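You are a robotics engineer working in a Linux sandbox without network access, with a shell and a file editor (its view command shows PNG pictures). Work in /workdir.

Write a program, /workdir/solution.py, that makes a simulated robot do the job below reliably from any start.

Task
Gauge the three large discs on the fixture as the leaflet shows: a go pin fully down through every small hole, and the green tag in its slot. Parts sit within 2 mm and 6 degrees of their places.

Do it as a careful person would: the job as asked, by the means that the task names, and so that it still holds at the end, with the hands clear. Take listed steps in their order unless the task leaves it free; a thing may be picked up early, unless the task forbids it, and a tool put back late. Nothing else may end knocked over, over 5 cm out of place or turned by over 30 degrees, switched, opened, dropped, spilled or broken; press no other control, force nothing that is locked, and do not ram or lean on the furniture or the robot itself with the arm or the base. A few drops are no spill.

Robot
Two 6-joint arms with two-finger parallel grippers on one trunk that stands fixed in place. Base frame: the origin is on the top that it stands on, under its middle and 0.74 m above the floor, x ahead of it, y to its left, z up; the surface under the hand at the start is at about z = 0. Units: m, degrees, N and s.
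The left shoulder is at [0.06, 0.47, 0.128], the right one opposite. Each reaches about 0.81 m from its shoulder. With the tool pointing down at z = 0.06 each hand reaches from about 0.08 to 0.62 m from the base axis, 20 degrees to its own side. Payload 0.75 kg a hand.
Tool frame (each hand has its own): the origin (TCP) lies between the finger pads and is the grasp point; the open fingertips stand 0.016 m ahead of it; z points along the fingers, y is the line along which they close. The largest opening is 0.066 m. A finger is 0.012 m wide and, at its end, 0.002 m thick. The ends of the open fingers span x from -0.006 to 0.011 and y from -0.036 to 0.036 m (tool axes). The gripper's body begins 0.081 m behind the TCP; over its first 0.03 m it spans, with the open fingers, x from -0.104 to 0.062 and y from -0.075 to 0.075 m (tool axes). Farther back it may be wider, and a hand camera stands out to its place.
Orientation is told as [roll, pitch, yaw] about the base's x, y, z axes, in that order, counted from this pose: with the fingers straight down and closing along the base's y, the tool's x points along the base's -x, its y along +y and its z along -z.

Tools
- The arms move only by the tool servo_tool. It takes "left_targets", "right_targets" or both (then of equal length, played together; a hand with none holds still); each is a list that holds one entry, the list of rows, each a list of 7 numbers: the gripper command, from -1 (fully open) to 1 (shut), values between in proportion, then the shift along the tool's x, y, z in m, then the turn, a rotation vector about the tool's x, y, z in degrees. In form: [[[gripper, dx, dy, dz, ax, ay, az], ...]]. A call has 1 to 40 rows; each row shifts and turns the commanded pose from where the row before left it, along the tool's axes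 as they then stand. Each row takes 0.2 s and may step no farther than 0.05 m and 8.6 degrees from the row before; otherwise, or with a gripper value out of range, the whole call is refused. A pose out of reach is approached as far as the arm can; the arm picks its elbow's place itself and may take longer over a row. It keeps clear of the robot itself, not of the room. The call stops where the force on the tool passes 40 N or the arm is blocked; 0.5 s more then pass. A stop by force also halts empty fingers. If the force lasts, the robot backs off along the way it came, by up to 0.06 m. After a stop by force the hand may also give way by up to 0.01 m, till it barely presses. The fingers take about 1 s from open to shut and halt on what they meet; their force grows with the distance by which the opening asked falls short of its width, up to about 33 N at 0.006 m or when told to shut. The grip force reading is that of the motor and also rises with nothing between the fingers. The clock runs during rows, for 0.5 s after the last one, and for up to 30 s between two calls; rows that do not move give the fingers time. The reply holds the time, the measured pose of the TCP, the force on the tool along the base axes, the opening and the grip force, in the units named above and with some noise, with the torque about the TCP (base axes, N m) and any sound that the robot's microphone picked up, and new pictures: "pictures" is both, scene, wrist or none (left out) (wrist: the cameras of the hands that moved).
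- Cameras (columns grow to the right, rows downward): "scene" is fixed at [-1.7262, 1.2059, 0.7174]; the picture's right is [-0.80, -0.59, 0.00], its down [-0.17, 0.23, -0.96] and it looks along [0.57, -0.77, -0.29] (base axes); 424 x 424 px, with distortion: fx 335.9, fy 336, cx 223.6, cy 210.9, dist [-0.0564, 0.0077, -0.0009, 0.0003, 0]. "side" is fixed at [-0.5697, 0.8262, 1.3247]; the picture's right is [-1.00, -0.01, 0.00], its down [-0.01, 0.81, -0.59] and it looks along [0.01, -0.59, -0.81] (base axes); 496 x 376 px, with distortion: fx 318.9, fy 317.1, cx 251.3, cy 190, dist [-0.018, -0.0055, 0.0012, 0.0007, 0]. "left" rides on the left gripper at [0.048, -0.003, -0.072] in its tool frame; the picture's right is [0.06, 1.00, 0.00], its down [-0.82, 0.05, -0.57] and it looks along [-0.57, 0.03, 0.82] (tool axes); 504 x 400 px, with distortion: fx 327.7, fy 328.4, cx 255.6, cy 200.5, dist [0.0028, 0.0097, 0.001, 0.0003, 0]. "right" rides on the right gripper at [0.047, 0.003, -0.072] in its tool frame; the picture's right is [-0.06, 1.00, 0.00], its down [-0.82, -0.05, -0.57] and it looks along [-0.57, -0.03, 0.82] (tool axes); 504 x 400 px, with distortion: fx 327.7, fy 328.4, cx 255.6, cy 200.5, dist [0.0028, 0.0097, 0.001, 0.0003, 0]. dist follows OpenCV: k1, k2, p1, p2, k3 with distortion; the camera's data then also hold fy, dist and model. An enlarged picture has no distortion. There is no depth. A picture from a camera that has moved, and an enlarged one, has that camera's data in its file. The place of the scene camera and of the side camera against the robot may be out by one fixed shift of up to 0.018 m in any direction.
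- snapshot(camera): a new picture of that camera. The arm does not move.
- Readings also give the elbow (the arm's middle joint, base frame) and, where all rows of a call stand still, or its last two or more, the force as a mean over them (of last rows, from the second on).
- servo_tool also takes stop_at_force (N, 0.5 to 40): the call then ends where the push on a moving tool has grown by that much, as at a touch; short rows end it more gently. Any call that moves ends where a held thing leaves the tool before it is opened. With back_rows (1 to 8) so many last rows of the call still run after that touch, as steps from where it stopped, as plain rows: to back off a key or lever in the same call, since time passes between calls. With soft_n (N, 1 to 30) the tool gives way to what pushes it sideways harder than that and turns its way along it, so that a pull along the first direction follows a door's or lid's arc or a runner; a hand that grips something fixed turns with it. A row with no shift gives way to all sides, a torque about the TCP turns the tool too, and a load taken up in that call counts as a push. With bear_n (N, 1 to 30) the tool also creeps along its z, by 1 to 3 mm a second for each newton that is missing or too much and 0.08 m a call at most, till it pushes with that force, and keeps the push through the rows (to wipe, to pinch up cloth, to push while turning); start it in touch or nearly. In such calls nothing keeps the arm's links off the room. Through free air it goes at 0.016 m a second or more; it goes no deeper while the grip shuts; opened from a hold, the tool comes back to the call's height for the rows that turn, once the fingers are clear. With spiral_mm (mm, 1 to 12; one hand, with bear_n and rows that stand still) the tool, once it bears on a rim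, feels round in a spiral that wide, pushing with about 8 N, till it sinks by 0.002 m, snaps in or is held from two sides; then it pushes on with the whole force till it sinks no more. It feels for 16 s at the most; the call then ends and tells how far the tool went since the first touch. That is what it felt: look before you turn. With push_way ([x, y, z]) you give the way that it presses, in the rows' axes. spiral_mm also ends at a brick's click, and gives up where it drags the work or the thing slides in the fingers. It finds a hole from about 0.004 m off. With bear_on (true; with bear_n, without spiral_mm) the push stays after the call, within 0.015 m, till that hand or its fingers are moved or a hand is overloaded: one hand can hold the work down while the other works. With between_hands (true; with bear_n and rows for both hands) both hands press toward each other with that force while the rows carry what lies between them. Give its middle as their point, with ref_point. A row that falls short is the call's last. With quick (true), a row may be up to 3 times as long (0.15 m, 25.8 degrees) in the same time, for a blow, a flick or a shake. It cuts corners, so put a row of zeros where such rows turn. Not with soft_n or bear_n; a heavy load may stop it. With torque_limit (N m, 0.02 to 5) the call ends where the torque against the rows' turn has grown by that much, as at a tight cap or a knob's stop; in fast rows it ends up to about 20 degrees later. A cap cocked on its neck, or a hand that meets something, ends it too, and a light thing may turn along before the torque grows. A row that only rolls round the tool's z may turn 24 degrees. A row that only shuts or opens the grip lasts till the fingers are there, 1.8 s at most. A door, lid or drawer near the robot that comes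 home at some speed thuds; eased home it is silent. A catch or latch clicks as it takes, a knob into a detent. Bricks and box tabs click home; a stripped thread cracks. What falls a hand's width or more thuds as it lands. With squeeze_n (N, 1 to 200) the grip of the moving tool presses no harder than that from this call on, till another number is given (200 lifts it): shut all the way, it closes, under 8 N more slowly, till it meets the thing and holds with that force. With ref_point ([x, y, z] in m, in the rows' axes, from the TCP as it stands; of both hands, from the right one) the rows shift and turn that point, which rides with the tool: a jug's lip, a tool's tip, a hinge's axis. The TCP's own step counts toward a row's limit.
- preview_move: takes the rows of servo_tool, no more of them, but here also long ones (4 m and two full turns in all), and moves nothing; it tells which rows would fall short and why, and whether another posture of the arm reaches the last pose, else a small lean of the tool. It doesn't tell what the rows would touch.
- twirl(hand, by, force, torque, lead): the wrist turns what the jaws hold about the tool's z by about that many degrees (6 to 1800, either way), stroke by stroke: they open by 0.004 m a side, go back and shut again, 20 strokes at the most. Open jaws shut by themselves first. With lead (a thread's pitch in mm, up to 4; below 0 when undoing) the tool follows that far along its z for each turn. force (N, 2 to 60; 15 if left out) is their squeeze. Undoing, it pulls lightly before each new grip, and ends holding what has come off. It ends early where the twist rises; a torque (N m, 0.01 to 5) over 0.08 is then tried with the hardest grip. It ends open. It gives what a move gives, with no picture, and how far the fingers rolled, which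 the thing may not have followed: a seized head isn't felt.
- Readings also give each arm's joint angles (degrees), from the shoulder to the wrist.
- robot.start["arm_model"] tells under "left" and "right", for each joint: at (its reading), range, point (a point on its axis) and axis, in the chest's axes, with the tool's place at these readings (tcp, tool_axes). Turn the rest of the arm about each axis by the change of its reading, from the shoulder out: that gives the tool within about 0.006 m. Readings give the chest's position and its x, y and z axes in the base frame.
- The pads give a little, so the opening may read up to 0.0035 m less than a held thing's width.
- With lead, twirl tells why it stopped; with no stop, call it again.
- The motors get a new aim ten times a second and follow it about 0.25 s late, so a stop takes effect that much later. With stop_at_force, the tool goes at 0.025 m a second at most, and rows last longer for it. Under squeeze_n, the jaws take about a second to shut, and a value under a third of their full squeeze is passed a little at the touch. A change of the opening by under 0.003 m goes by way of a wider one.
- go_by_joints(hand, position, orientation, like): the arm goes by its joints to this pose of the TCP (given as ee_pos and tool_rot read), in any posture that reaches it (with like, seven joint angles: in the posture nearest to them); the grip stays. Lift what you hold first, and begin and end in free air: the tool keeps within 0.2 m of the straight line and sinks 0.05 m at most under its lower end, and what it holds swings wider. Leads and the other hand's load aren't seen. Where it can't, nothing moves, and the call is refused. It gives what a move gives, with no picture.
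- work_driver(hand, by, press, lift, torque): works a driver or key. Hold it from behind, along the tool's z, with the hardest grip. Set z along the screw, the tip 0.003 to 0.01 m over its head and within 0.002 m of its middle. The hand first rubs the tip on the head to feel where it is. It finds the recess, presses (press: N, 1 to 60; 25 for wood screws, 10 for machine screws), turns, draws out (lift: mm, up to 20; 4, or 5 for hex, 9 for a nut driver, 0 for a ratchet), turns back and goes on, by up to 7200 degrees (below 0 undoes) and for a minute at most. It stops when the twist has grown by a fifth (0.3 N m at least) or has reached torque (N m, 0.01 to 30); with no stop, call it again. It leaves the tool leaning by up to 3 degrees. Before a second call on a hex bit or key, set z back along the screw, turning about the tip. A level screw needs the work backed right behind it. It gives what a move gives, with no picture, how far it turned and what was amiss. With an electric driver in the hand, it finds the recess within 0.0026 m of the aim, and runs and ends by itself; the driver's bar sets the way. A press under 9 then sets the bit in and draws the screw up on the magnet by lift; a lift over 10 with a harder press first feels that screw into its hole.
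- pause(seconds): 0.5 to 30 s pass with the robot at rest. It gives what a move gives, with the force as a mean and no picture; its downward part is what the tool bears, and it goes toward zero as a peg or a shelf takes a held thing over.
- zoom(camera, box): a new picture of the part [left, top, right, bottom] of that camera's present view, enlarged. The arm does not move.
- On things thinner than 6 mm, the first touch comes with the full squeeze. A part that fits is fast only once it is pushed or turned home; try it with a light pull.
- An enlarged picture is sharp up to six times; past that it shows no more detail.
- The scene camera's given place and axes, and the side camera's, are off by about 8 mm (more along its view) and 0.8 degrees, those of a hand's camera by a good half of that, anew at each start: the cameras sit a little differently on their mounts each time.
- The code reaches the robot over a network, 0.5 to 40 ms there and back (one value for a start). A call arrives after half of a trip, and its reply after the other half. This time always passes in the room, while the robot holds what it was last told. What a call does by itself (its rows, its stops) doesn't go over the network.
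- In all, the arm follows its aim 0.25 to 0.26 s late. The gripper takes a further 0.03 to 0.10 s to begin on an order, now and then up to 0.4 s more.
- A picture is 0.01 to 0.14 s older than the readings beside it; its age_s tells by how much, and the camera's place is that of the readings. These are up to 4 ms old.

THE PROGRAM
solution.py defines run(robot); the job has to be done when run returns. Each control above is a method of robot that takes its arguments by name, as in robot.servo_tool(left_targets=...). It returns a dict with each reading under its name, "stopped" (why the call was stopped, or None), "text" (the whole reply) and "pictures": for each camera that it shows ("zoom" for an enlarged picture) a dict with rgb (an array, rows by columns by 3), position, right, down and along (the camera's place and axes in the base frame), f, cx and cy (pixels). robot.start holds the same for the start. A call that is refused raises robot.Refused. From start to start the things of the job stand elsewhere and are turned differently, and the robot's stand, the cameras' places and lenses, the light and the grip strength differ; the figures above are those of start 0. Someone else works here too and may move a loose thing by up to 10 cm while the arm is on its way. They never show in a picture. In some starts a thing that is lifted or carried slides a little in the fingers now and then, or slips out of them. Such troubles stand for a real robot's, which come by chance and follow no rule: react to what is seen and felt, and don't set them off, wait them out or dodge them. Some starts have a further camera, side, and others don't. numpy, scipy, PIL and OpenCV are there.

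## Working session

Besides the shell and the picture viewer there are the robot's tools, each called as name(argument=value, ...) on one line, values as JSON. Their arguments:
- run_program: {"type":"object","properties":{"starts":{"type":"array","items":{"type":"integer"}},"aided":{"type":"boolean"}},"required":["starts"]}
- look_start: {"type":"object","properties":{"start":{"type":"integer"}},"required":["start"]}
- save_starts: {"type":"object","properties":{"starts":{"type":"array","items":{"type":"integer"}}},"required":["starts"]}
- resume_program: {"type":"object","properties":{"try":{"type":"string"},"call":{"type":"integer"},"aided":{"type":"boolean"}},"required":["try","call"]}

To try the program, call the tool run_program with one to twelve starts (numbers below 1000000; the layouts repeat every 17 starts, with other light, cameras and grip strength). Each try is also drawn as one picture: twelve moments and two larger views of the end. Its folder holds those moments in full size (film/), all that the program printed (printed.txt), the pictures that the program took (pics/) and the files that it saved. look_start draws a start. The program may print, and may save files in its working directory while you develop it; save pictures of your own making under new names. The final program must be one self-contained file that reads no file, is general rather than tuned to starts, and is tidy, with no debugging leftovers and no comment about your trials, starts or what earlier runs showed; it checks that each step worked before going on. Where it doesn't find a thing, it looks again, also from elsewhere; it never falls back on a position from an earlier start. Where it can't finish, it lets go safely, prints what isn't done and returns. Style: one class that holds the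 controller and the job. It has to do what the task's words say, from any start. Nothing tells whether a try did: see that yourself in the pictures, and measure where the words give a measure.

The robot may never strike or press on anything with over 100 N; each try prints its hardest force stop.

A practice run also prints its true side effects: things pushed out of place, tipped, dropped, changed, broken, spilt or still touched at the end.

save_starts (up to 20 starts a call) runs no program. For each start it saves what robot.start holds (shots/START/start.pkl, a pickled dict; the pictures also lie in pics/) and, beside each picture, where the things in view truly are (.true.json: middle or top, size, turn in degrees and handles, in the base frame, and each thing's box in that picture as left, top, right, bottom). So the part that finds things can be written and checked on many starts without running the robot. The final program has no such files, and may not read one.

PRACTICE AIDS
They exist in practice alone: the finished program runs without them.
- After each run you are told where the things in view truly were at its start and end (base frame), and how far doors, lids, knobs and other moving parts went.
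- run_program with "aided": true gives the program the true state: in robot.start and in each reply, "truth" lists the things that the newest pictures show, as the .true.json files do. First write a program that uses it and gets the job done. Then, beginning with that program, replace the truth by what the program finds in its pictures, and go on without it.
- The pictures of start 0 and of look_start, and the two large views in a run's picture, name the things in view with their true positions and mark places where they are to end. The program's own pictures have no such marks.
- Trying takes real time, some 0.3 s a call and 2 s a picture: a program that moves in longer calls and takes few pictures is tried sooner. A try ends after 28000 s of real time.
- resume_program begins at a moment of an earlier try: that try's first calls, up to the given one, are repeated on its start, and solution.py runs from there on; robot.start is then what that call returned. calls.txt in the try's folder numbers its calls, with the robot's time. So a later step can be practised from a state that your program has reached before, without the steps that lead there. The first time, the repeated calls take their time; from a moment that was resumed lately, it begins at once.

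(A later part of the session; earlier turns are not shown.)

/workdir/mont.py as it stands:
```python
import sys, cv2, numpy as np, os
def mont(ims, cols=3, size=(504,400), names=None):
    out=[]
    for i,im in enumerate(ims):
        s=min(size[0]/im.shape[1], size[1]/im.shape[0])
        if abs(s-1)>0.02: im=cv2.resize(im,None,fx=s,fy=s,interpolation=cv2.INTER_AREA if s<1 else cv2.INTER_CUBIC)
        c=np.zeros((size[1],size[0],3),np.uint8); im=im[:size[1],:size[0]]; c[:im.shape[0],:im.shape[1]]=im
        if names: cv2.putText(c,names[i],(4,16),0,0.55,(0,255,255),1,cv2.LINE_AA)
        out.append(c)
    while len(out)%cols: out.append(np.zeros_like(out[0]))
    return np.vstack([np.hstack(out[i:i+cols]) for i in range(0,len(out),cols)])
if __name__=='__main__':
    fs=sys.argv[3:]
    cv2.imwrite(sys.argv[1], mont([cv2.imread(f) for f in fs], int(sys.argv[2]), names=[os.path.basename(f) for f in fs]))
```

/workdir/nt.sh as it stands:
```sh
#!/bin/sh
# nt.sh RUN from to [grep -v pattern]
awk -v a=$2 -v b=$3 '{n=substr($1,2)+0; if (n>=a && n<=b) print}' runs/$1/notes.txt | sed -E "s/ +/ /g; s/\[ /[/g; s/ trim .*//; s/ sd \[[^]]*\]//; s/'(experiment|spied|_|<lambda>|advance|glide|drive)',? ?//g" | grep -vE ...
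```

```bash
cd /workdir && for r in 2006 2008; do echo "#### $r"; cat runs/043_start$r/printed.txt | cut -c1-300 | head -20; grep -n "DEV SLIP" runs/043_start$r/notes.txt | cut -c1-60; done; W=170 ./nt.sh 043_start2006 0 99999 "see |settle|ease" | sed -n '/pin 2/,$p' | head -90
```

```text
#### 2006
Stopped: pin 2 could not be seated. Not done: pin 2, pin 3, disc 2, pin 4, pin 5, pin 6, disc 3, pin 7, pin 8, pin 9, tag 1.
tries [6, 2, 60, 0, 0, 0, 0, 0, 0, 0, 0, 0, 0]
calls 773 pictures 242 time 1424.7
26:[35 p13] STOPPED ['experiment', 'work', 'spied', '_', '<l
100:[136 p41] STOPPED ['experiment', 'work', 'spied', '_', '
#### 2008
Stopped: pin 2 could not be seated. Not done: pin 2, pin 3, disc 2, pin 4, pin 5, pin 6, disc 3, pin 7, pin 8, pin 9, tag 1.
tries [6, 2, 60, 0, 0, 0, 0, 0, 0, 0, 0, 0, 0]
calls 842 pictures 240 time 1505.5
26:[35 p12] STOPPED ['experiment', 'work', 'spied', '_', '<l
94:[140 p38] STOPPED ['experiment', 'work', 'spied', '_', '<
[121 p38] ===== pin 2 from rack t 194.6
[121 p38] PLAN right pin cost 1.1 lean 10.0 heading 25.57 q [34. -32. 156. -2. 46. 9.] strain 0.2 gap 6.78
[131 p40] fingers 0 10.5 32.0
[134 p41] ===== pin 2 from right t 211.2
[136 p41] STOPPED ['work', 'put', 'put', 'insert', 'travel', 'move', ] DEV SLIP in row 13
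[138 p43] held pin FAILED 55 null 31 48 4.6 best 31 48 4.6 moved [0. -0. -0. -0. 0. -0.] foot [8.4 -0. 43.3] w 0.0
[139 p43] ===== pin 2 from None t 218.8
[139 p43] SEARCH pin 2
[141 p44] stray 440 0.64 [194.8 -84.1 26.7] tilt 88 way -134
[144 p46] stray 877 0.7 [195.7 -83.7 22.8] tilt 90 way -133
[144 p46] PLAN left pin cost 35.09 lean 55.0 heading -132.36 q [93. 56. 52. -51. 84. -15.] strain 0.26 gap -7.71
[144 p46] PLAN right pin cost 21.45 lean 45.0 heading -132.87 q [90. 14. 129. -79. 42. -79.] strain 0.01 gap -6.1
[144 p46] ===== pin 2 from fixture t 227.6
[144 p46] PLAN right pin cost 21.45 lean 45.0 heading -132.87 q [90. 14. 129. -79. 42. -79.] strain 0.01 gap -6.1
[147 p48] stray 1 0.64 [198.8 -82.5 17.9] tilt 91 way -133 moved [4.9 1.5 -3. 0.4 1. 0. ]
[152 p50] stray 1 0.62 [196.9 -83.5 22.2] tilt 90 way -134 moved [-4.4 -0.7 2. 0.3 -0.5 0. ]
[164 p50] ===== pin 2 from None t 261.2
[164 p50] SEARCH pin 2
[166 p51] stray 1023 0.7 [197. -83.3 20.1] tilt 91 way -133
[169 p53] stray 975 0.71 [196.7 -83.8 22.7] tilt 90 way -133
[169 p53] PLAN left pin cost 36.44 lean 85.0 heading -132.61 q [78. 55. 39. -4. 89. -55.] strain 0.71 gap -7.97
[169 p53] PLAN right pin cost 24.14 lean 55.0 heading -132.81 q [84. 11. 127. -59. 32. -98.] strain 0.03 gap -7.06
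[169 p53] ===== pin 2 from fixture t 274.5
[169 p53] PLAN right pin cost 24.14 lean 55.0 heading -132.81 q [84. 11. 127. -59. 32. -98.] strain 0.03 gap -7.06
[172 p55] stray 1 0.69 [197.5 -83.4 20.5] tilt 92 way -133 moved [2.3 0.3 -0.7 0.5 1.7 0. ]
[176 p57] stray 1 0.68 [196.8 -83.9 22.8] tilt 91 way -133 moved [-2.4 -0.2 0.8 0.1 -0.9 0. ]
[186 p57] ===== pin 2 from None t 307.6
[186 p57] SEARCH pin 2
[188 p58] stray 876 0.71 [198. -82.3 17.6] tilt 90 way -133
[191 p60] stray 925 0.69 [197.2 -83.7 22.9] tilt 89 way -133
[191 p60] PLAN left pin cost 34.27 lean 55.0 heading -131.78 q [94. 55. 58. -57. 81. -5.] strain 0.19 gap -7.67
[191 p60] PLAN right pin cost 24.52 lean 45.0 heading -132.52 q [89. 14. 130. -80. 40. -79.] strain 0.01 gap -6.45
[191 p60] ===== pin 2 from fixture t 321.2
[191 p60] PLAN right pin cost 24.52 lean 45.0 heading -132.52 q [89. 14. 130. -80. 40. -79.] strain 0.01 gap -6.45
[194 p62] stray 1 0.64 [199.7 -82.4 18.2] tilt 91 way -133 moved [4.6 1.1 -2.7 0.5 1.4 -0. ]
[198 p64] stray 1 0.65 [197.9 -83.4 21.9] tilt 90 way -133 moved [-3.7 -0.7 1.8 0.2 -0.8 -0. ]
[208 p64] ===== pin 2 from None t 358.2
[208 p64] SEARCH pin 2
[210 p65] stray 852 0.74 [197.1 -84.5 24.4] tilt 88 way -133
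[213 p67] stray 902 0.7 [197.5 -83.6 21.9] tilt 96 way -133
[213 p67] PLAN left pin cost 36.79 lean 90.0 heading -132.72 q [78. 55. 39. -6. 89. -54.] strain 0.67 gap -7.95
[213 p67] PLAN right pin cost 32.71 lean -55.0 heading 46.03 q [86. 11. 129. -74. 34. 98.] strain 0.03 gap -7.6
[213 p67] ===== pin 2 from fixture t 370.8
[213 p67] PLAN right pin cost 32.71 lean -55.0 heading 46.03 q [86. 11. 129. -74. 34. 98.] strain 0.03 gap -7.6
[216 p69] stray 1 0.62 [196.2 -84.6 24.6] tilt 89 way -134 moved [-2.8 -0.2 1.3 0.8 -7. -0.1]
[219 p71] stray 1 0.64 [196.9 -84.4 24.1] tilt 89 way -134 moved [0.5 0.4 -0.6 0.7 -0.1 0. ]
[230 p71] ===== pin 2 from None t 399.2
[230 p71] SEARCH pin 2
[232 p72] stray 804 0.61 [196.9 -85.1 30.9] tilt 59 way -130
[235 p74] stray 853 0.72 [197.3 -83.6 23.1] tilt 89 way -133
[235 p74] PLAN left pin cost 33.93 lean 55.0 heading -132.12 q [91. 59. 43. -43. 90. -28.] strain 0.61 gap -6.94
[235 p74] PLAN right pin cost 23.76 lean 55.0 heading -132.65 q [84. 11. 126. -57. 33. -100.] strain 0.03 gap -6.63
[235 p74] ===== pin 2 from fixture t 410.1
[235 p74] PLAN right pin cost 23.76 lean 55.0 heading -132.65 q [84. 11. 126. -57. 33. -100.] strain 0.03 gap -6.63
[238 p76] stray 1 0.68 [197.7 -83.5 20.8] tilt 92 way -133 moved [2.2 0.3 -0.4 0.3 3.3 -0. ]
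[241 p78] stray 1 0.62 [198.5 -84.6 21.6] tilt 93 way -130 moved [-0.8 1.3 0.3 -3.2 0.3 -0.1]
[253 p78] ===== pin 2 from None t 441.9
[253 p78] SEARCH pin 2
[255 p79] stray 876 0.72 [197.8 -83.2 20. ] tilt 92 way -133
[258 p81] stray 974 0.71 [197.6 -83.5 22.2] tilt 85 way -133
[258 p81] PLAN left pin cost 31.86 lean 50.0 heading -126.76 q [93. 57. 53. -55. 85. -6.] strain 0.29 gap -7.73
[258 p81] PLAN right pin cost 28.61 lean 50.0 heading -130.97 q [87. 13. 124. -60. 39. -101.] strain 0.01 gap -6.57
[258 p81] ===== pin 2 from fixture t 455.0
[258 p81] PLAN right pin cost 28.61 lean 50.0 heading -130.97 q [87. 13. 124. -60. 39. -101.] strain 0.01 gap -6.57
[261 p83] stray 1 0.56 [199.6 -84.6 20. ] tilt 92 way -129 moved [2. 2.3 -0.7 -3.7 7.5 0. ]
[264 p85] stray 1 0.59 [199.6 -84.5 20.5] tilt 92 way -130 moved [-0.5 -0.1 -0.1 0.5 -0.5 0. ]
[276 p85] ===== pin 2 from None t 486.9
[276 p85] SEARCH pin 2
[278 p86] stray 1095 0.66 [197.7 -84.3 28.6] tilt 66 way -131
[281 p88] stray 925 0.71 [197.6 -83.7 23.1] tilt 87 way -133
[281 p88] PLAN left pin cost 31.11 lean 55.0 heading -128.49 q [94. 53. 61. -58. 79. -1.] strain 0.15 gap -7.63
[281 p88] PLAN right pin cost 24.7 lean -35.0 heading 48.67 q [91. 15. 133. -95. 43. 114.] strain 0.03 gap -5.96
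[281 p88] ===== pin 2 from fixture t 501.5
[281 p88] PLAN right pin cost 24.7 lean -35.0 heading 48.67 q [91. 15. 133. -95. 43. 114.] strain 0.03 gap -5.96
[284 p90] stray 1 0.61 [195.4 -85.6 24.9] tilt 90 way -134 moved [-1.6 -0.3 3. 1. 2.9 0. ]
[287 p92] stray 1 0.61 [195.7 -85.1 24.2] tilt 90 way -134 moved [0.6 -0.1 -0.6 0.2 0.1 0. ]
[300 p92] ===== pin 2 from None t 532.7
[300 p92] SEARCH pin 2
[302 p93] stray 781 0.68 [198.2 -83.1 23.5] tilt 70 way -132
[305 p95] stray 1072 0.71 [197.3 -83.8 22.8] tilt 90 way -133
[305 p95] PLAN left pin cost 36.24 lean 85.0 heading -132.62 q [78. 55. 39. -4. 89. -55.] strain 0.69 gap -7.92
[305 p95] PLAN right pin cost 29.05 lean 45.0 heading -132.79 q [90. 14. 129. -81. 42. -79.] strain 0.01 gap -6.22
[305 p95] ===== pin 2 from fixture t 544.4
[305 p95] PLAN right pin cost 29.05 lean 45.0 heading -132.79 q [90. 14. 129. -81. 42. -79.] strain 0.01 gap -6.22
[308 p97] stray 1 0.64 [199.8 -82.5 18.3] tilt 91 way -133 moved [4.5 1. -2.6 0.6 0.8 0. ]
[311 p99] stray 1 0.62 [197.9 -83.5 22.5] tilt 89 way -134 moved [-4.3 -0.8 2. 0.1 -1.3 0. ]
[323 p99] ===== pin 2 from None t 578.3
[323 p99] SEARCH pin 2
[325 p100] stray 925 0.67 [198.4 -82.9 23.5] tilt 70 way -132
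[328 p102] stray 1072 0.7 [197.4 -83.8 22.9] tilt 90 way -133
```

```bash
cd /workdir && python show.py 043_start2006 3 1 44 45 46 49 50 && cp my/a.png my/a1.png; W=260 ./nt.sh 043_start2006 144 190 "see " ; echo; W=170 ./nt.sh 043_start2008 138 260 "see |settle" | head -60
```

```text
[144 p46] stray 877 0.7 [195.7 -83.7 22.8] tilt 90 way -133
[144 p46] PLAN left pin cost 35.09 lean 55.0 heading -132.36 q [93. 56. 52. -51. 84. -15.] strain 0.26 gap -7.71
[144 p46] PLAN right pin cost 21.45 lean 45.0 heading -132.87 q [90. 14. 129. -79. 42. -79.] strain 0.01 gap -6.1
[144 p46] ===== pin 2 from fixture t 227.6
[144 p46] PLAN right pin cost 21.45 lean 45.0 heading -132.87 q [90. 14. 129. -79. 42. -79.] strain 0.01 gap -6.1
[147 p48] stray 1 0.64 [198.8 -82.5 17.9] tilt 91 way -133 moved [4.9 1.5 -3. 0.4 1. 0. ]
[150 p48] settle True 2 from [3.1 -1.6 5.9] to [0.5 -0.7 0.3] [-0.1 0. -0.3]
[152 p50] stray 1 0.62 [196.9 -83.5 22.2] tilt 90 way -134 moved [-4.4 -0.7 2. 0.3 -0.5 0. ]
[153 p50] settle True 1 from [2.7 -0.1 -4.5] to [1.5 -0.4 -0.1] [-0. -0.1 -0.2]
[159 p50] ease (1.5 -0.4 33.9 F3) (0.9 0.0 29.7 F4) (1.0 -1.0 25.8 F3) (0.7 -0.8 21.3 F3) (-1.3 -0.2 16.5 F4) (-1.1 0.7 14.1 F5) (-0.5 3.3 13.8 F11)
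[164 p50] ease (0.0 0.0 -31.9 F11) (1.8 0.7 -26.5 F-7) (2.1 -0.1 -17.8 F-8) (1.7 0.3 -10.8 F-7) (0.2 -0.1 -3.0 F-7) (0.1 0.3 1.9 F-6)
[164 p50] ===== pin 2 from None t 261.2
[164 p50] SEARCH pin 2
[166 p51] stray 1023 0.7 [197. -83.3 20.1] tilt 91 way -133
[169 p53] stray 975 0.71 [196.7 -83.8 22.7] tilt 90 way -133
[169 p53] PLAN left pin cost 36.44 lean 85.0 heading -132.61 q [78. 55. 39. -4. 89. -55.] strain 0.71 gap -7.97
[169 p53] PLAN right pin cost 24.14 lean 55.0 heading -132.81 q [84. 11. 127. -59. 32. -98.] strain 0.03 gap -7.06
[169 p53] ===== pin 2 from fixture t 274.5
[169 p53] PLAN right pin cost 24.14 lean 55.0 heading -132.81 q [84. 11. 127. -59. 32. -98.] strain 0.03 gap -7.06
[172 p55] stray 1 0.69 [197.5 -83.4 20.5] tilt 92 way -133 moved [2.3 0.3 -0.7 0.5 1.7 0. ]
[174 p55] settle True 1 from [-3.2 -1.4 1.7] to [-0.7 -0.3 1.4] [-0.1 0.1 -0.4]
[176 p57] stray 1 0.68 [196.8 -83.9 22.8] tilt 91 way -133 moved [-2.4 -0.2 0.8 0.1 -0.9 0. ]
[176 p57] settle True 0 from [-0. 0.1 -0.7] to [-0. 0.1 -0.7] [0.4 -0.5 -0.2]
[181 p57] ease (0.0 0.1 33.3 F3) (0.7 -0.8 28.9 F5) (-0.4 -0.4 24.6 F4) (-0.2 -0.2 20.4 F4) (-0.5 0.3 15.9 F4) (-0.2 1.5 16.0 F11)
[186 p57] ease (0.0 -0.0 -32.0 F11) (0.5 0.9 -26.2 F-6) (1.3 1.1 -19.3 F-7) (1.8 -0.1 -10.8 F-6) (1.1 1.1 -3.4 F-7) (1.1 1.2 1.2 F-7)
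[186 p57] ===== pin 2 from None t 307.6
[186 p57] SEARCH pin 2
[188 p58] stray 876 0.71 [198. -82.3 17.6] tilt 90 way -133

[138 p38] ease (0.0 0.0 -13.0 F8) (0.8 -0.6 -7.1 F-7) (1.8 -0.4 0.9 F-7)
[138 p38] ===== pin 2 from right t 218.2
[140 p38] STOPPED ['work', 'put', 'put', 'insert', 'travel', 'move', ] DEV SLIP in row 12
[141 p38] ease (0.0 -0.0 -6.0 F-2) (0.3 0.3 14.0 F-6)
[141 p38] ===== pin 2 from None t 225.2
[141 p38] SEARCH pin 2
[143 p39] stray 609 0.38 [252.4 -48.1 -0.3] tilt 13 way 150
[145 p40] stray 608 0.6 [251.6 -53.4 5.2] tilt 55 way -87
[148 p42] stray 562 0.67 [251.9 -54.2 2.9] tilt 87 way 93
[148 p42] PLAN left pin cost 17.66 lean -65.0 heading -87.07 q [67. 35. 83. 11. 42. -26.] strain 0.01 gap -4.9
[148 p42] PLAN right pin cost 16.03 lean 55.0 heading -267.22 q [74. 50. 59. -19. 99. -15.] strain 0.1 gap -5.23
[148 p42] ===== pin 2 from fixture t 240.9
[148 p42] PLAN right pin cost 16.03 lean 55.0 heading -267.22 q [74. 50. 59. -19. 99. -15.] strain 0.1 gap -5.23
[151 p44] stray 1 0.69 [251.8 -56. 2.2] tilt 87 way 95 moved [0.6 0.2 -1.8 -1.4 -0.6 -0. ]
[154 p46] stray 1 0.7 [250.9 -54.8 6.6] tilt 87 way 95 moved [-4.3 0.9 1.6 -0.1 0. -0. ]
[161 p46] ease (-1.5 -0.8 32.1 F-1) (-0.6 0.5 31.5 F2) (0.3 0.8 29.0 F2) (1.2 1.5 27.0 F4) (0.5 0.1 22.1 F4) (0.3 -0.8 17.9 F4) (0.1 -0.8 17.2 F9) (0.1 -0.7 17.3 F11)
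[165 p46] ease (-0.0 -0.0 -32.1 F11) (-0.9 1.8 -20.1 F-5) (-1.6 0.9 -13.8 F-6) (-0.1 0.1 -6.1 F-6) (0.0 1.2 1.8 F-6)
[165 p46] ===== pin 2 from None t 264.9
[165 p46] SEARCH pin 2
[167 p47] stray 587 0.72 [251.2 -54.3 7.2] tilt 82 way 96
[170 p49] stray 588 0.69 [251.4 -54.9 5.1] tilt 81 way 94
[170 p49] PLAN left pin cost 10.37 lean 55.0 heading -266.14 q [67. 33. 88. 15. 35. 151.] strain 0.1 gap -4.2
[170 p49] PLAN right pin cost 9.87 lean 55.0 heading -265.76 q [70. 47. 62. -11. 95. -23.] strain 0.06 gap -4.2
[170 p49] ===== pin 2 from fixture t 273.1
[170 p49] PLAN right pin cost 9.87 lean 55.0 heading -265.76 q [70. 47. 62. -11. 95. -23.] strain 0.06 gap -4.2
[173 p51] stray 1 0.65 [251.3 -55. 6.7] tilt 87 way 96 moved [-1.6 0.2 0.2 -1.5 5.7 0.1]
[178 p53] stray 1 0.64 [251.1 -54.9 5.7] tilt 88 way 95 moved [1. 0.2 0.1 0.5 0.5 0. ]
[184 p53] ease (-0.1 0.2 34.8 F4) (-0.3 -0.8 31.2 F3) (0.0 -0.4 26.7 F3) (0.1 -0.3 23.0 F4) (0.2 -0.5 20.6 F6) (0.2 -0.4 20.4 F12)
[189 p53] ease (-0.1 -0.0 -32.1 F12) (-0.8 -0.6 -28.0 F-5) (-1.3 -1.0 -22.0 F-5) (-1.1 0.6 -14.2 F-5) (-1.3 1.0 -7.3 F-4) (-1.0 0.8 3.3 F-5)
[189 p53] ===== pin 2 from None t 303.8
[189 p53] SEARCH pin 2
[191 p54] stray 733 0.68 [252.3 -53.7 -0.8] tilt 89 way 95
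[194 p56] stray 732 0.68 [251.4 -55.1 4.9] tilt 81 way 94
[194 p56] PLAN left pin cost 10.92 lean 55.0 heading -266.1 q [67. 33. 88. 14. 36. 151.] strain 0.11 gap -4.39
[194 p56] PLAN right pin cost 12.3 lean 55.0 heading -265.66 q [70. 46. 63. -10. 95. -23.] strain 0.05 gap -4.39
[194 p56] ===== pin 2 from fixture t 312.8
[195 p56] PLAN left pin cost 10.92 lean 55.0 heading -266.1 q [67. 33. 88. 14. 36. 151.] strain 0.11 gap -4.39
[198 p58] stray 1 0.62 [251.1 -57.7 3.9] tilt 88 way 96 moved [1.1 -0.8 0.4 -1.6 7.4 0. ]
[201 p60] stray 1 0.63 [250.5 -57.8 5. ] tilt 88 way 95 moved [-1.1 0.5 0. 0.5 0.3 0. ]
[206 p60] ease (-1.7 1.8 33.9 F3) (-1.5 2.1 28.4 F3) (-0.3 2.1 22.1 F3) (0.6 1.1 21.0 F7) (1.2 -0.1 21.3 F10) (1.9 -0.8 21.1 F12)
[211 p60] ease (-0.0 -0.0 -32.1 F12) (-0.3 -0.8 -26.2 F-6) (-0.9 0.1 -18.6 F-7) (-1.0 -0.3 -11.9 F-7) (-1.2 -1.0 -3.5 F-6) (-1.4 -1.0 0.9 F-6)
[211 p60] ===== pin 2 from None t 348.0
[211 p60] SEARCH pin 2
[213 p61] stray 756 0.66 [250.3 -57.6 10.2] tilt 70 way 97
[216 p63] stray 732 0.66 [250.1 -56.2 9.2] tilt 88 way 94
[216 p63] PLAN left pin cost 9.03 lean 55.0 heading -265.73 q [66. 30. 94. 24. 26. 142.] strain 0.1 gap -3.22
[216 p63] PLAN right pin cost 8.4 lean 55.0 heading -266.25 q [77. 48. 64. -26. 96. -7.] strain 0.06 gap -1.93
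[216 p63] ===== pin 2 from fixture t 361.4
[217 p63] PLAN right pin cost 8.4 lean 55.0 heading -266.25 q [77. 48. 64. -26. 96. -7.] strain 0.06 gap -1.93
[220 p65] stray 1 0.72 [251.5 -55.5 5.1] tilt 86 way 95 moved [4. -0.7 -1.4 -0.5 -1.3 0. ]
[224 p67] stray 1 0.64 [250.7 -55.3 6.5] tilt 86 way 94 moved [-1.3 0.8 0.4 1.5 -0.4 -0. ]
[232 p67] ease (-2.1 -0.1 35.6 F2) (-1.8 -0.9 31.6 F3) (-1.4 -0.9 25.7 F3) (-0.4 -0.9 20.0 F3) (-0.1 -1.2 15.3 F2) (0.4 -0.0 15.2 F8) (0.6 0.3 15.1 F10) (0.7 0.5 14.9 F12
[237 p67] ease (0.0 0.0 -32.1 F12) (0.1 0.1 -29.3 F-5) (-0.6 -0.6 -23.4 F-6) (-0.2 0.2 -14.3 F-5) (-0.4 1.0 -6.5 F-5) (-0.7 0.3 1.5 F-6)
[237 p67] ===== pin 2 from None t 398.4
[237 p67] SEARCH pin 2
[239 p68] stray 587 0.73 [251.8 -54.2 2.7] tilt 77 way 98
[242 p70] stray 684 0.69 [251.4 -55.1 4.8] tilt 81 way 95
[242 p70] PLAN left pin cost 13.2 lean 55.0 heading -265.26 q [67. 33. 89. 14. 34. 152.] strain 0.12 gap -4.49
[242 p70] PLAN right pin cost 13.8 lean 55.0 heading -264.86 q [70. 47. 62. -11. 95. -23.] strain 0.06 gap -4.49
[242 p70] ===== pin 2 from fixture t 406.5
```

View /workdir/my/a1.png

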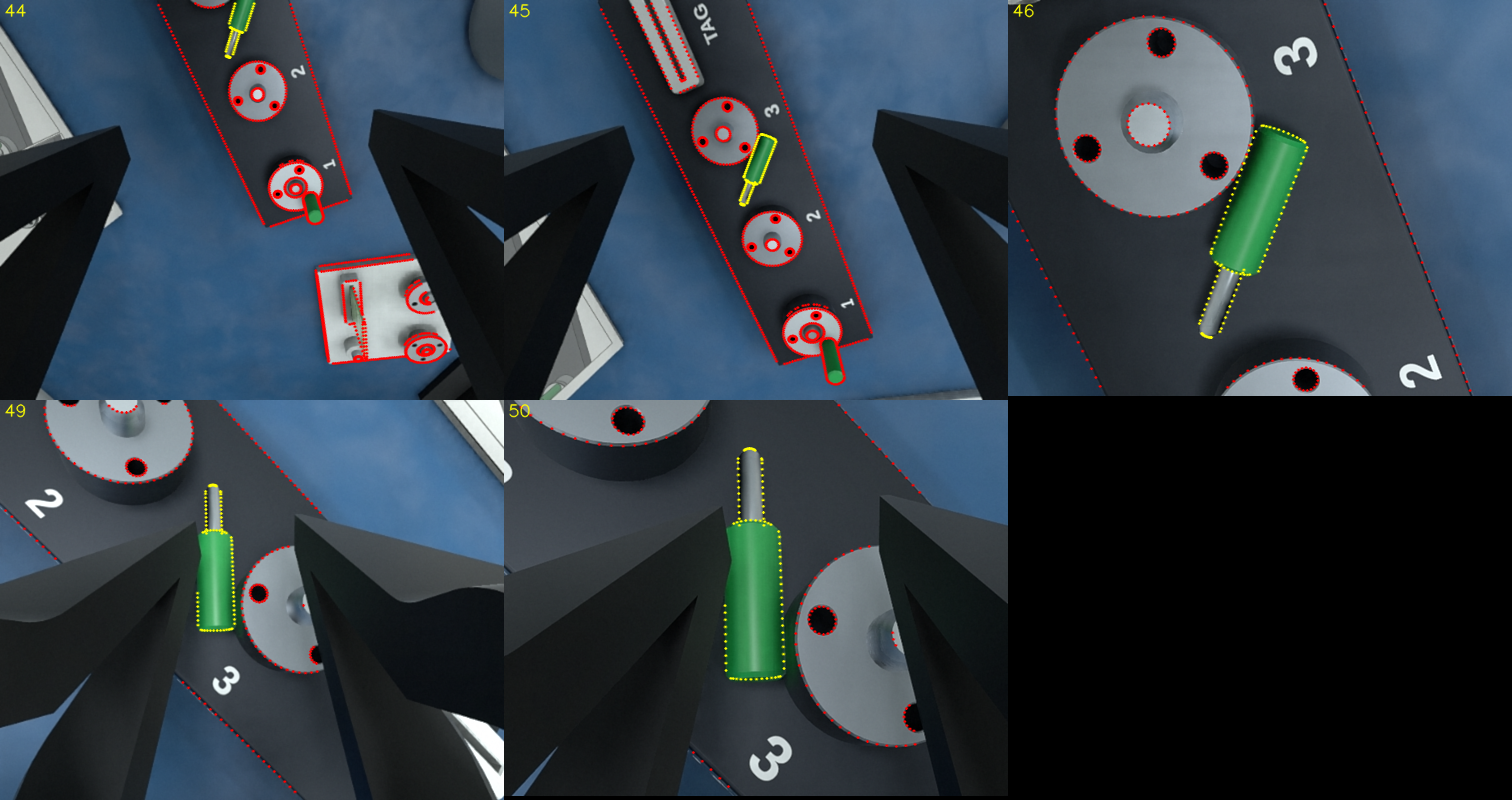

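```bash
cd /workdir && for r in 2000 2002 2004 2010; do echo "#### $r"; cat runs/043_start$r/printed.txt | cut -c1-200 | head -3; grep "DEV SLIP" runs/043_start$r/notes.txt | cut -c1-12 | tr '\n' ' '; done; n=$(grep "DEV SLIP" runs/043_start2000/notes.txt | tail -1 | sed -E 's/^\[([0-9]+).*/\1/'); W=190 ./nt.sh 043_start2000 $n 99999 "see |settle|SEARCH" | head -90
```

```text
#### 2000
Stopped: tag 1 could not be seated. Not done: tag 1.
tries [12, 2, 5, 2, 7, 2, 2, 8, 6, 2, 4, 4, 60]
calls 1584 pictures 450 time 2525.0
[33 p12] STO [200 p56] ST [317 p91] ST [460 p125] S [567 p153] S [826 p217] S #### 2002
Done: three discs, nine pins and the tag are seated.
tries [7, 2, 5, 2, 6, 2, 2, 5, 6, 3, 2, 2, 56]
calls 1379 pictures 341 time 2004.8
[37 p13] STO [150 p43] ST [255 p66] ST [402 p100] S [467 p115] S [694 p167] S #### 2004
Stopped: pin 6 could not be seated. Not done: pin 6, disc 3, pin 7, pin 8, pin 9, tag 1.
tries [6, 2, 5, 2, 6, 2, 2, 60, 0, 0, 0, 0, 0]
calls 1047 pictures 298 time 1760.0
[35 p12] STO [133 p38] ST [246 p61] ST [378 p95] ST #### 2010
Done: three discs, nine pins and the tag are seated.
tries [12, 2, 7, 2, 18, 2, 2, 5, 6, 2, 2, 8, 8]
calls 1079 pictures 273 time 1673.4
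[35 p12] STO [211 p58] ST [358 p89] ST [644 p163] S [708 p178] S [988 p247] S [826 p217] STOPPED ['work', 'put', 'put', 'insert', 'travel', 'move', ] DEV SLIP in row 1
[827 p217] ease (0.0 -0.0 -6.0 F-2) (1.0 -1.3 5.4 F-5)
[827 p217] ===== tag 1 from None t 1245.5
[829 p218] stray 1964 0.54 [238.9 284.1 14.4] tilt 113 way -15
[832 p220] stray 1304 0.48 [235.3 283.8 22.1] tilt 77 way -17
[832 p220] PLAN left tag cost 11.62 lean 95.0 heading -11.37 q [67. 1. 135. -34. 57. 74.] strain 0.01 gap -2.21
[832 p220] PLAN right tag cost 108.02 lean -85.0 heading -192.32 q [77. 71. 11. -9. 74. -88.] strain 48.31 gap -2.21
[832 p220] ===== tag 1 from stand t 1257.6
[832 p220] PLAN left tag cost 11.62 lean 95.0 heading -11.37 q [67. 1. 135. -34. 57. 74.] strain 0.01 gap -2.21
[835 p222] stray 1 0.25 [236.2 283.2 19.7] tilt 112 way 164 moved [2.3 -1.3 0.6 175.3 -0.7 13.2]
[835 p222] ===== tag 1 from None t 1268.1
[837 p223] stray 1620 0.5 [234. 284.6 12.1] tilt 112 way -17
[840 p225] stray 1440 0.59 [236.3 283.9 13.3] tilt 113 way -17
[840 p225] PLAN left tag cost 12.23 lean -125.0 heading -194.45 q [48. -11. 145. -4. 33. -143.] strain 0.14 gap 5.62
[840 p225] PLAN right tag cost 108.83 lean -125.0 heading -195.62 q [78. 72. 11. -11. 102. -89.] strain 48.68 gap 5.62
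[840 p225] ===== tag 1 from stand t 1279.1
[840 p225] PLAN left tag cost 12.23 lean -125.0 heading -194.45 q [48. -11. 145. -4. 33. -143.] strain 0.14 gap 5.62
[843 p227] stray 1 0.59 [238.2 283.6 15.4] tilt 113 way -17 moved [-2.6 -0. 0.9 0.1 0. -0.7]
[848 p229] stray 1 0.54 [238. 284. 15.3] tilt 112 way -17 moved [0.2 0.4 -0.2 0.1 -1.6 -0.1]
[857 p229] ease (-1.1 1.7 32.5 F1) (-1.5 1.6 28.0 F4) (-1.5 0.8 24.0 F5) (-0.8 -0.1 19.4 F5) (-0.9 -0.3 14.8 F5) (-0.5 -0.6 10.7 F5) (-0.1 -0.6 5.8 F5) (-0.5 -0.2 2.4 F5) (-0.2 -0.1 -1.4 F5)
[858 p229] fingers 0 49.0 32.1
[860 p231] stray 1 0.51 [238.3 282.6 14.4] tilt 110 way -15 moved [0.7 -1.1 0.9 -1.2 -1.6 1.7]
[862 p231] ease (0.0 -0.0 -13.1 F1) (-2.9 4.3 -2.0 F-8) (-1.1 2.6 0.6 F-5)
[862 p231] ===== tag 1 from left t 1308.9
[862 p231] LAY tag 1 lean -122.7
[867 p231] ease (-1.4 3.7 14.7 F3) (-1.4 4.0 9.0 F4) (-1.5 3.5 2.6 F3) (-1.4 3.1 1.1 F8)
[868 p231] fingers 66.0 66.0 0.0
[872 p231] ease (0.0 0.0 -30.0 F1) (0.9 0.7 -22.5 F-7) (1.2 -0.2 -15.1 F-8) (0.7 0.3 -7.1 F-6) (0.6 0.9 1.1 F-7)
[872 p231] LAY done True [206. 124. 16.] tilt 108 way 15
[872 p231] ===== tag 1 from None t 1327.0
[874 p232] stray 1792 0.64 [231.5 130.5 1.6] tilt 87 way 16
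[877 p234] stray 792 0.55 [226.1 126.3 2.8] tilt 91 way 15
[877 p234] PLAN left tag cost 11.2 lean -100.0 heading -165.17 q [68. 15. 113. -12. 49. -89.] strain 0.01 gap 0.14
[877 p234] PLAN right tag cost 23.76 lean 120.0 heading 14.94 q [80. 62. 33. -28. 76. 69.] strain 1.82 gap 0.14
[877 p234] ===== tag 1 from fixture t 1339.2
[877 p234] PLAN left tag cost 11.2 lean -100.0 heading -165.17 q [68. 15. 113. -12. 49. -89.] strain 0.01 gap 0.14
[880 p236] stray 1 0.6 [228.6 128. 2.1] tilt 90 way 15 moved [0.6 1. 2.8 0.1 -0.9 2.9]
[883 p238] stray 1 0.65 [229.7 127.9 1.5] tilt 92 way 14 moved [0.6 -0.4 1. 0.3 1.9 -0.2]
[891 p238] ease (0.6 0.7 31.0 F2) (0.2 1.7 26.2 F3) (-0.2 0.6 22.0 F4) (-0.2 -0.2 16.5 F4) (-0.2 -0.4 12.6 F4) (-0.1 -0.7 8.4 F4) (0.1 -0.9 4.5 F8) (0.0 -1.2 4.3 F14)
[892 p238] fingers 0 48.8 31.6
[894 p240] stray 1 0.64 [230.7 123. 0.6] tilt 93 way 14 moved [0.9 -5. -0.2 0.6 1. 0. ]
[897 p240] ease (-0.1 0.1 -13.0 F10) (-0.2 0.1 -10.9 F-6) (-0.2 0.6 -3.1 F-7) (-0.2 0.4 0.7 F-6)
[897 p240] ===== tag 1 from left t 1363.3
[897 p240] LAY tag 1 lean -101.22
[903 p240] ease (0.2 0.0 22.2 F3) (-0.1 -0.0 17.4 F4) (-0.8 -0.1 12.2 F5) (-0.7 0.3 8.4 F4) (-0.7 -0.0 4.6 F4) (-0.5 -0.1 -0.3 F4)
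[904 p240] fingers 66.0 65.8 0.0
[908 p240] ease (-0.0 -0.0 -30.0 F1) (1.2 0.8 -20.2 F-7) (1.3 0.4 -12.1 F-6) (0.1 1.1 -4.5 F-7) (0.1 0.2 0.6 F-7)
[908 p240] LAY done True [170. 154. 2.] tilt 91 way 75
[908 p240] ===== tag 1 from None t 1383.0
[910 p241] stray 1660 0.63 [176.5 181.9 2.3] tilt 88 way 75
[913 p243] stray 560 0.5 [177.9 182.2 3.3] tilt 91 way 74
[913 p243] PLAN left tag cost 9.11 lean -80.0 heading -105.51 q [62. 1. 134. 13. 38. -54.] strain 0.03 gap 1.66
[913 p243] PLAN right tag cost 20.45 lean 120.0 heading 73.82 q [78. 57. 43. -3. 52. 6.] strain 0.51 gap -0.04
[913 p243] ===== tag 1 from fixture t 1393.6
[913 p243] PLAN left tag cost 9.11 lean -80.0 heading -105.51 q [62. 1. 134. 13. 38. -54.] strain 0.03 gap 1.66
[916 p245] stray 1 0.47 [178.6 183.3 2. ] tilt 89 way 75 moved [1.3 -0.3 1.3 -0.1 -2. -0.4]
[919 p247] stray 1 0.54 [177.5 182.3 1.2] tilt 90 way 75 moved [0.8 0.8 -1.3 -0.2 0.4 0.3]
[927 p247] ease (1.2 1.3 35.6 F4) (1.4 0.6 30.4 F4) (1.1 0.1 26.3 F5) (1.1 -0.2 21.6 F5) (0.4 -0.1 17.2 F5) (-0.1 -0.1 12.7 F4) (-0.3 -0.1 7.6 F4) (-0.2 -0.5 3.6 F4) (-0.1 -0.3 2.6 F23)
[928 p247] fingers 0 48.8 32.0
[930 p249] stray 1 0.47 [177.3 181.5 0.9] tilt 90 way 75 moved [0.3 -0. -0.9 -0.4 0.2 -0.1]
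[932 p249] ease (0.1 -0.0 -12.9 F25) (-1.3 0.6 -6.4 F-7) (-0.6 -0.1 0.3 F-8)
[932 p249] ===== tag 1 from left t 1414.9
[932 p249] LAY tag 1 lean -80.15
[937 p249] ease (-0.7 -1.1 19.1 F4) (-1.0 -1.0 14.9 F3) (-1.2 -0.5 9.3 F4) (-0.9 -1.1 4.2 F4) (-0.0 -0.7 0.4 F6)
[938 p249] fingers 66.0 65.8 0.1
[942 p249] ease (0.0 -0.0 -30.0 F2) (1.6 -0.6 -23.1 F-6) (1.3 0.2 -15.7 F-6) (0.7 1.1 -7.3 F-7) (0.6 1.5 -0.4 F-6)
[942 p249] LAY done True [226. 107. 1.] tilt 60 way 29
[942 p249] ===== tag 1 from None t 1432.5
[944 p250] stray 1900 0.65 [251.5 120.3 3.4] tilt 83 way 30
[947 p252] stray 1340 0.67 [252.2 119.7 3.7] tilt 90 way 29
[947 p252] PLAN left tag cost 11.94 lean -100.0 heading -150.66 q [66. 20. 106. -12. 56. -78.] strain 0.0 gap 2.06
[947 p252] PLAN right tag cost 13.98 lean 120.0 heading 28.63 q [76. 51. 54. -26. 57. 59.] strain 0.14 gap 1.6
[947 p252] ===== tag 1 from fixture t 1444.7
[947 p252] PLAN left tag cost 11.94 lean -100.0 heading -150.66 q [66. 20. 106. -12. 56. -78.] strain 0.0 gap 2.06
[950 p254] stray 1 0.51 [251.9 119.8 1.9] tilt 90 way 29 moved [1.8 0.2 -0.2 0.1 0.1 -0.2]
[954 p256] stray 1 0.66 [252.7 119.6 2. ] tilt 91 way 29 moved [-0.1 -0.5 0.5 0.5 1. 0.6]
[961 p256] ease (-1.1 -0.7 30.3 F2) (-1.4 1.0 26.3 F3) (-1.2 0.2 21.8 F5) (-1.1 -0.2 17.0 F4) (-0.7 -0.6 13.0 F4) (-0.2 -0.2 8.7 F4) (0.6 -0.1 4.4 F4) (0.8 -0.6 3.9 F15)
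[962 p256] fingers 0 49.0 31.8
[964 p258] stray 1 0.62 [252.6 117.8 1.7] tilt 92 way 28 moved [0.3 -1.6 -1. 0.7 0.8 -0.2]
[967 p258] ease (-0.1 -0.0 -13.0 F15) (-0.6 0.7 -8.3 F-6) (-1.0 1.1 -2.9 F-7) (-0.7 0.3 1.7 F-6)
[967 p258] ===== tag 1 from left t 1468.9
[967 p258] LAY tag 1 lean -101.91
[973 p258] ease (-1.2 3.7 23.6 F5) (-1.1 3.0 18.3 F2) (-0.6 1.6 12.6 F3) (-0.2 0.2 8.0 F3) (0.4 -1.3 4.1 F4) (0.5 -2.5 0.8 F4)
[974 p258] fingers 66.0 65.8 0.0
[978 p258] ease (-0.1 -0.0 -30.0 F-2) (-0.3 1.6 -18.9 F-6) (0.0 1.1 -11.4 F-6) (0.3 0.4 -2.8 F-7) (0.5 -0.1 1.6 F-6)
[978 p258] LAY done True [183. 161. 4.] tilt 92 way 45
[978 p258] ===== tag 1 from None t 1486.7
[980 p259] stray 2252 0.67 [203.2 181.5 3.4] tilt 84 way 45
[983 p261] stray 104 0.33 [197.1 189.9 11. ] tilt 93 way 46
[985 p262] stray 1840 0.67 [203.5 181.6 3.5] tilt 84 way 45
```

```bash
cd /workdir && W=130 ./nt.sh 043_start2000 985 99999 "see |settle|SEARCH|ease|fingers|=====|stray" | awk '!s[$0]++' | head -70; echo; W=150 ./nt.sh 043_start2002 694 99999 "see |settle|SEARCH|ease|fingers|=====|stray 1 " | awk '!s[$0]++' | head -70
```

```text
[1003 p273] PLAN left tag cost 9.86 lean -90.0 heading -135.51 q [67. 9. 123. -9. 51. -63.] strain 0.0 gap 0.42
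[1003 p273] PLAN right tag cost 27.59 lean 115.0 heading 43.83 q [81. 62. 34. -22. 60. 44.] strain 1.57 gap -1.45
[1024 p279] LAY tag 1 lean -89.98
[1036 p279] LAY done True [228. 122. 1.] tilt 71 way 13
[1041 p282] PLAN left tag cost 11.83 lean -100.0 heading -166.92 q [65. 18. 109. -13. 53. -94.] strain 0.0 gap 2.75
[1041 p282] PLAN right tag cost 17.98 lean 130.0 heading 12.38 q [81. 57. 47. -42. 65. 83.] strain 0.39 gap 0.59
[1060 p288] LAY tag 1 lean -100.68
[1072 p288] LAY done True [190. 155. 1.] tilt 91 way 74
[1077 p291] PLAN left tag cost 9.49 lean -90.0 heading -105.63 q [64. 6. 127. 0. 47. -42.] strain 0.01 gap 2.28
[1077 p291] PLAN right tag cost 22.09 lean 120.0 heading 73.73 q [77. 57. 41. -3. 52. 4.] strain 0.62 gap -0.27
[1096 p297] LAY tag 1 lean -90.42
[1107 p297] LAY done True [219. 102. 2.] tilt 70 way 14
[1112 p300] PLAN left tag cost 11.34 lean -95.0 heading -166.91 q [66. 19. 106. -11. 52. -94.] strain 0.0 gap 1.99
[1112 p300] PLAN right tag cost 15.31 lean 105.0 heading 12.46 q [75. 60. 34. -17. 79. 65.] strain 1.55 gap 1.99
[1131 p306] LAY tag 1 lean -91.77
[1143 p306] LAY done True [197. 166. 1.] tilt 77 way 44
[1173 p324] PLAN left tag cost 10.31 lean -95.0 heading -135.84 q [64. 9. 123. -8. 50. -67.] strain 0.0 gap 2.01
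[1173 p324] PLAN right tag cost 34.37 lean 125.0 heading 43.59 q [81. 60. 38. -26. 54. 47.] strain 1.03 gap -3.32
[1194 p330] LAY tag 1 lean -100.48
[1204 p330] LAY done True [227. 112. 0.] tilt 81 way 14
[1209 p333] PLAN left tag cost 12.3 lean -95.0 heading -166.22 q [65. 20. 106. -11. 54. -95.] strain 0.0 gap 0.74
[1209 p333] PLAN right tag cost 15.41 lean 120.0 heading 13.21 q [78. 55. 49. -34. 64. 77.] strain 0.27 gap 0.71
[1232 p340] PLAN left tag cost 13.17 lean 110.0 heading 13.6 q [69. 19. 109. -25. 53. 98.] strain 0.0 gap 1.76
[1232 p340] PLAN right tag cost 17.41 lean 125.0 heading 13.06 q [79. 56. 47. -34. 66. 77.] strain 0.34 gap -0.34
[1240 p345] PLAN left tag cost 14.1 lean -100.0 heading -166.45 q [65. 19. 107. -11. 53. -95.] strain 0.0 gap 1.66
[1240 p345] PLAN right tag cost 17.78 lean 130.0 heading 13.05 q [80. 55. 50. -40. 64. 82.] strain 0.25 gap 0.47
[1258 p351] LAY tag 1 lean -101.92
[1269 p351] LAY done True [183. 164. 3.] tilt 92 way 44
[1294 p366] PLAN left tag cost 9.8 lean -100.0 heading -136.09 q [66. 8. 124. -8. 50. -64.] strain 0.0 gap 2.43
[1294 p366] PLAN right tag cost 20.55 lean 130.0 heading 43.44 q [82. 59. 41. -28. 54. 50.] strain 0.73 gap 0.4
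[1315 p372] LAY tag 1 lean -100.73
[1325 p372] LAY done True [233. 114. 4.] tilt 71 way 28
[1330 p375] PLAN left tag cost 98.83 lean 120.0 heading 34.97 q [74. 45. 76. -31. 101. 102.] strain 0.06 gap -11.08
[1330 p375] PLAN right tag cost 99.52 lean 110.0 heading 34.49 q [67. 40. 81. 21. 16. 24.] strain 0.29 gap -11.08
[1338 p380] PLAN left tag cost 12.22 lean -100.0 heading -152.18 q [64. 19. 108. -12. 54. -81.] strain 0.0 gap 1.84
[1338 p380] PLAN right tag cost 15.83 lean 115.0 heading 27.35 q [75. 58. 39. -20. 68. 53.] strain 0.79 gap 1.84
[1357 p386] LAY tag 1 lean -101.6
[1369 p386] LAY done True [180. 169. 3.] tilt 91 way 45
[1379 p392] PLAN left tag cost 9.8 lean -95.0 heading -135.93 q [65. 7. 125. -6. 49. -67.] strain 0.01 gap 2.12
[1379 p392] PLAN right tag cost 21.44 lean 130.0 heading 43.61 q [82. 58. 45. -32. 50. 53.] strain 0.47 gap 0.68
[1400 p398] LAY tag 1 lean -99.86
[1410 p398] LAY done True [216. 112. 1.] tilt 85 way 14
[1415 p401] PLAN left tag cost 11.23 lean -105.0 heading -166.44 q [67. 18. 109. -14. 52. -90.] strain 0.0 gap 3.09
[1415 p401] PLAN right tag cost 15.24 lean 120.0 heading 13.1 q [78. 58. 39. -25. 72. 70.] strain 0.73 gap 1.64
[1434 p407] LAY tag 1 lean -104.93
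[1446 p407] LAY done True [185. 156. 6.] tilt 94 way 75
[1456 p413] PLAN left tag cost 9.55 lean -95.0 heading -105.35 q [65. 8. 123. -3. 52. -38.] strain 0.0 gap 2.57
[1456 p413] PLAN right tag cost 18.73 lean 120.0 heading 74.21 q [77. 57. 42. -1. 52. 3.] strain 0.57 gap 0.2
[1476 p419] LAY tag 1 lean -97.38
[1487 p419] LAY done True [217. 101. 1.] tilt 78 way 14
[1492 p422] PLAN left tag cost 11.38 lean -100.0 heading -167.34 q [67. 20. 106. -11. 53. -94.] strain 0.0 gap 2.28
[1492 p422] PLAN right tag cost 14.23 lean 110.0 heading 12.22 q [75. 58. 37. -17. 77. 66.] strain 1.01 gap 2.28
[1512 p428] LAY tag 1 lean -101.51
[1524 p428] LAY done True [196. 163. 2.] tilt 92 way 45
[1551 p444] PLAN left tag cost 10.18 lean -100.0 heading -135.56 q [66. 9. 122. -12. 52. -62.] strain 0.0 gap 2.41
[1551 p444] PLAN right tag cost 39.12 lean 130.0 heading 44.06 q [81. 57. 45. -31. 48. 52.] strain 0.45 gap -2.55
[1571 p450] LAY tag 1 lean -101.65
[1582 p450] LAY done True [225. 119. 1.] tilt 87 way -1

[694 p167] STOPPED ['work', 'put', 'put', 'insert', 'travel', 'move', ] DEV SLIP in row 2
[697 p168] stray 1756 0.66 [257.9 218.1 11.8] tilt 110 way -9
[700 p170] stray 2052 0.7 [257.3 217.8 12.5] tilt 111 way -9
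[700 p170] PLAN left tag cost 10.21 lean 115.0 heading -7.42 q [51. 4. 127. 1. 43. 43.] strain 0.01 gap 4.32
[700 p170] PLAN right tag cost 114.82 lean 115.0 heading -4.95 q [74. 71. 11. -5. 101. 78.] strain 52.22 gap 4.32
[720 p176] LAY tag 1 lean 114.26
[733 p176] LAY done True [123. -108. 28.] tilt 119 way 60
[735 p177] stray 2388 0.79 [133.1 -84.8 14.3] tilt 73 way 146
[738 p179] stray 1876 0.78 [135.3 -92.8 -0.4] tilt 91 way 61
[738 p179] PLAN left tag cost 10.64 lean -70.0 heading -119.32 q [77. 38. 76. 19. 51. -53.] strain 0.01 gap -1.96
[738 p179] PLAN right tag cost 10.62 lean 75.0 heading 61.17 q [74. 30. 90. 4. 76. 11.] strain 0.0 gap -1.96
[739 p179] PLAN right tag cost 10.62 lean 75.0 heading 61.17 q [74. 30. 90. 4. 76. 11.] strain 0.0 gap -1.96
[762 p185] LAY tag 1 lean 74.38
[774 p185] LAY done True [390. -439. -1.] tilt 33 way 45
[776 p186] stray 2228 0.81 [406.7 -420.4 0.5] tilt 87 way 45
[779 p188] stray 1540 0.8 [407.2 -420.2 0.2] tilt 89 way 45
[779 p188] PLAN left tag cost 119.76 lean -100.0 heading -136.71 q [72. 74. 11. -10. 99. -66.] strain 53.3 gap -1.55
[779 p188] PLAN right tag cost 12.57 lean 135.0 heading 44.6 q [-11. 9. 142. 92. 36. -137.] strain 0.06 gap -1.55
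[800 p194] LAY tag 1 lean 135.15
[812 p194] LAY done True [144. -302. 33.] tilt 126 way 61
[814 p195] stray 2460 0.79 [150.1 -284.4 2.6] tilt 90 way 61
[817 p197] stray 2008 0.77 [150.4 -284.5 1.8] tilt 91 way 62
[817 p197] PLAN left tag cost 113.5 lean -80.0 heading -119.19 q [83. 72. 11. 6. 87. -36.] strain 51.95 gap -0.2
[817 p197] PLAN right tag cost 8.65 lean 55.0 heading 61.78 q [64. 16. 122. 0. 78. 2.] strain 0.0 gap -0.2
[828 p202] stray 2076 0.79 [149.8 -284.4 1. ] tilt 94 way 61
[831 p204] stray 1824 0.79 [150.7 -284.5 2. ] tilt 93 way 62
[831 p204] PLAN left tag cost 113.47 lean -80.0 heading -119.27 q [82. 72. 11. 8. 86. -37.] strain 51.98 gap 0.29
[831 p204] PLAN right tag cost 10.27 lean 80.0 heading 61.84 q [64. -0. 137. 0. 57. 2.] strain 0.01 gap 0.29
[852 p210] LAY tag 1 lean 80.77
[863 p210] LAY done True [149. -207. 4.] tilt 92 way 75
[865 p211] stray 2160 0.79 [147.5 -177.2 0.5] tilt 86 way 76
[868 p213] stray 2052 0.77 [147.7 -175.7 0.9] tilt 90 way 75
[868 p213] PLAN left tag cost 10.29 lean -65.0 heading -106.0 q [80. 54. 48. 13. 57. -31.] strain 0.27 gap -0.91
[868 p213] PLAN right tag cost 9.62 lean 70.0 heading 75.29 q [74. 19. 110. -0. 71. -2.] strain 0.0 gap -0.91
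[887 p219] LAY tag 1 lean 68.53
[899 p219] LAY done True [168. -306. 1.] tilt 89 way 60
[901 p220] stray 2064 0.78 [174.2 -279.2 2.3] tilt 89 way 60
[904 p222] stray 2008 0.77 [174.5 -279.4 2.3] tilt 89 way 60
[904 p222] PLAN left tag cost 113.27 lean -80.0 heading -120.91 q [81. 72. 11. 7. 90. -40.] strain 51.93 gap 0.23
[904 p222] PLAN right tag cost 8.87 lean 65.0 heading 60.2 q [59. 10. 126. 0. 68. -2.] strain 0.0 gap 0.23
[926 p227] stray 2352 0.81 [204.4 -295.5 11. ] tilt 91 way 73
[929 p229] stray 2052 0.79 [205.9 -295.8 10.4] tilt 90 way 74
[929 p229] PLAN left tag cost 118.77 lean -80.0 heading -107.36 q [85. 72. 11. -16. 78. -24.] strain 52.21 gap -4.38
[929 p229] PLAN right tag cost 14.73 lean 65.0 heading 73.67 q [70. 10. 129. -23. 69. 15.] strain 0.0 gap -4.38
[949 p235] LAY tag 1 lean 64.5
[960 p235] LAY done True [139. -206. -0.] tilt 85 way 75
[962 p236] stray 2200 0.81 [147.3 -178.4 1. ] tilt 85 way 76
[965 p238] stray 2052 0.78 [147.1 -176.6 1.1] tilt 90 way 75
[965 p238] PLAN left tag cost 10.09 lean -65.0 heading -106.11 q [80. 54. 47. 13. 57. -30.] strain 0.29 gap -0.59
[965 p238] PLAN right tag cost 9.42 lean 70.0 heading 75.04 q [74. 19. 110. -0. 70. -1.] strain 0.0 gap -0.59
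[987 p244] LAY tag 1 lean 68.29
[998 p244] LAY done True [169. -305. 2.] tilt 88 way 60
[1000 p245] stray 2400 0.8 [175. -276.9 1.7] tilt 90 way 60
[1003 p247] stray 1800 0.78 [175.2 -277.1 2.1] tilt 89 way 60
[1003 p247] PLAN left tag cost 113.29 lean -75.0 heading -120.75 q [80. 72. 11. 10. 87. -40.] strain 51.99 gap 0.12
[1003 p247] PLAN right tag cost 8.9 lean 65.0 heading 60.19 q [59. 10. 126. 0. 68. -1.] strain 0.0 gap 0.12
[1022 p252] stray 2188 0.81 [174.6 -276.7 1.7] tilt 91 way 60
[1025 p254] stray 1992 0.77 [174.5 -276.7 2. ] tilt 91 way 60
[1025 p254] PLAN left tag cost 113.5 lean -80.0 heading -120.68 q [81. 72. 11. 6. 88. -40.] strain 51.92 gap -0.19
[1025 p254] PLAN right tag cost 10.69 lean 90.0 heading 60.43 q [60. -6. 142. -2. 44. 1.] strain 0.02 gap -0.19
[1046 p260] LAY tag 1 lean 89.12
[1058 p260] LAY done True [144. -207. 5.] tilt 95 way 75
[1060 p261] stray 2236 0.79 [148. -177.8 -0.2] tilt 84 way 76
[1063 p263] stray 2052 0.77 [148.2 -176.1 0.8] tilt 91 way 76
[1063 p263] PLAN left tag cost 10.28 lean -65.0 heading -105.87 q [80. 53. 50. 14. 54. -32.] strain 0.21 gap -0.74
[1063 p263] PLAN right tag cost 9.62 lean 70.0 heading 75.69 q [74. 20. 109. -1. 72. -2.] strain 0.0 gap -0.74
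[1083 p269] LAY tag 1 lean 69.56
[1094 p269] LAY done True [173. -292. -1.] tilt 85 way 60
[1096 p270] stray 2292 0.8 [185.3 -267.4 1.6] tilt 90 way 62
[1099 p272] stray 1992 0.79 [185.2 -267.1 1.8] tilt 93 way 62
```

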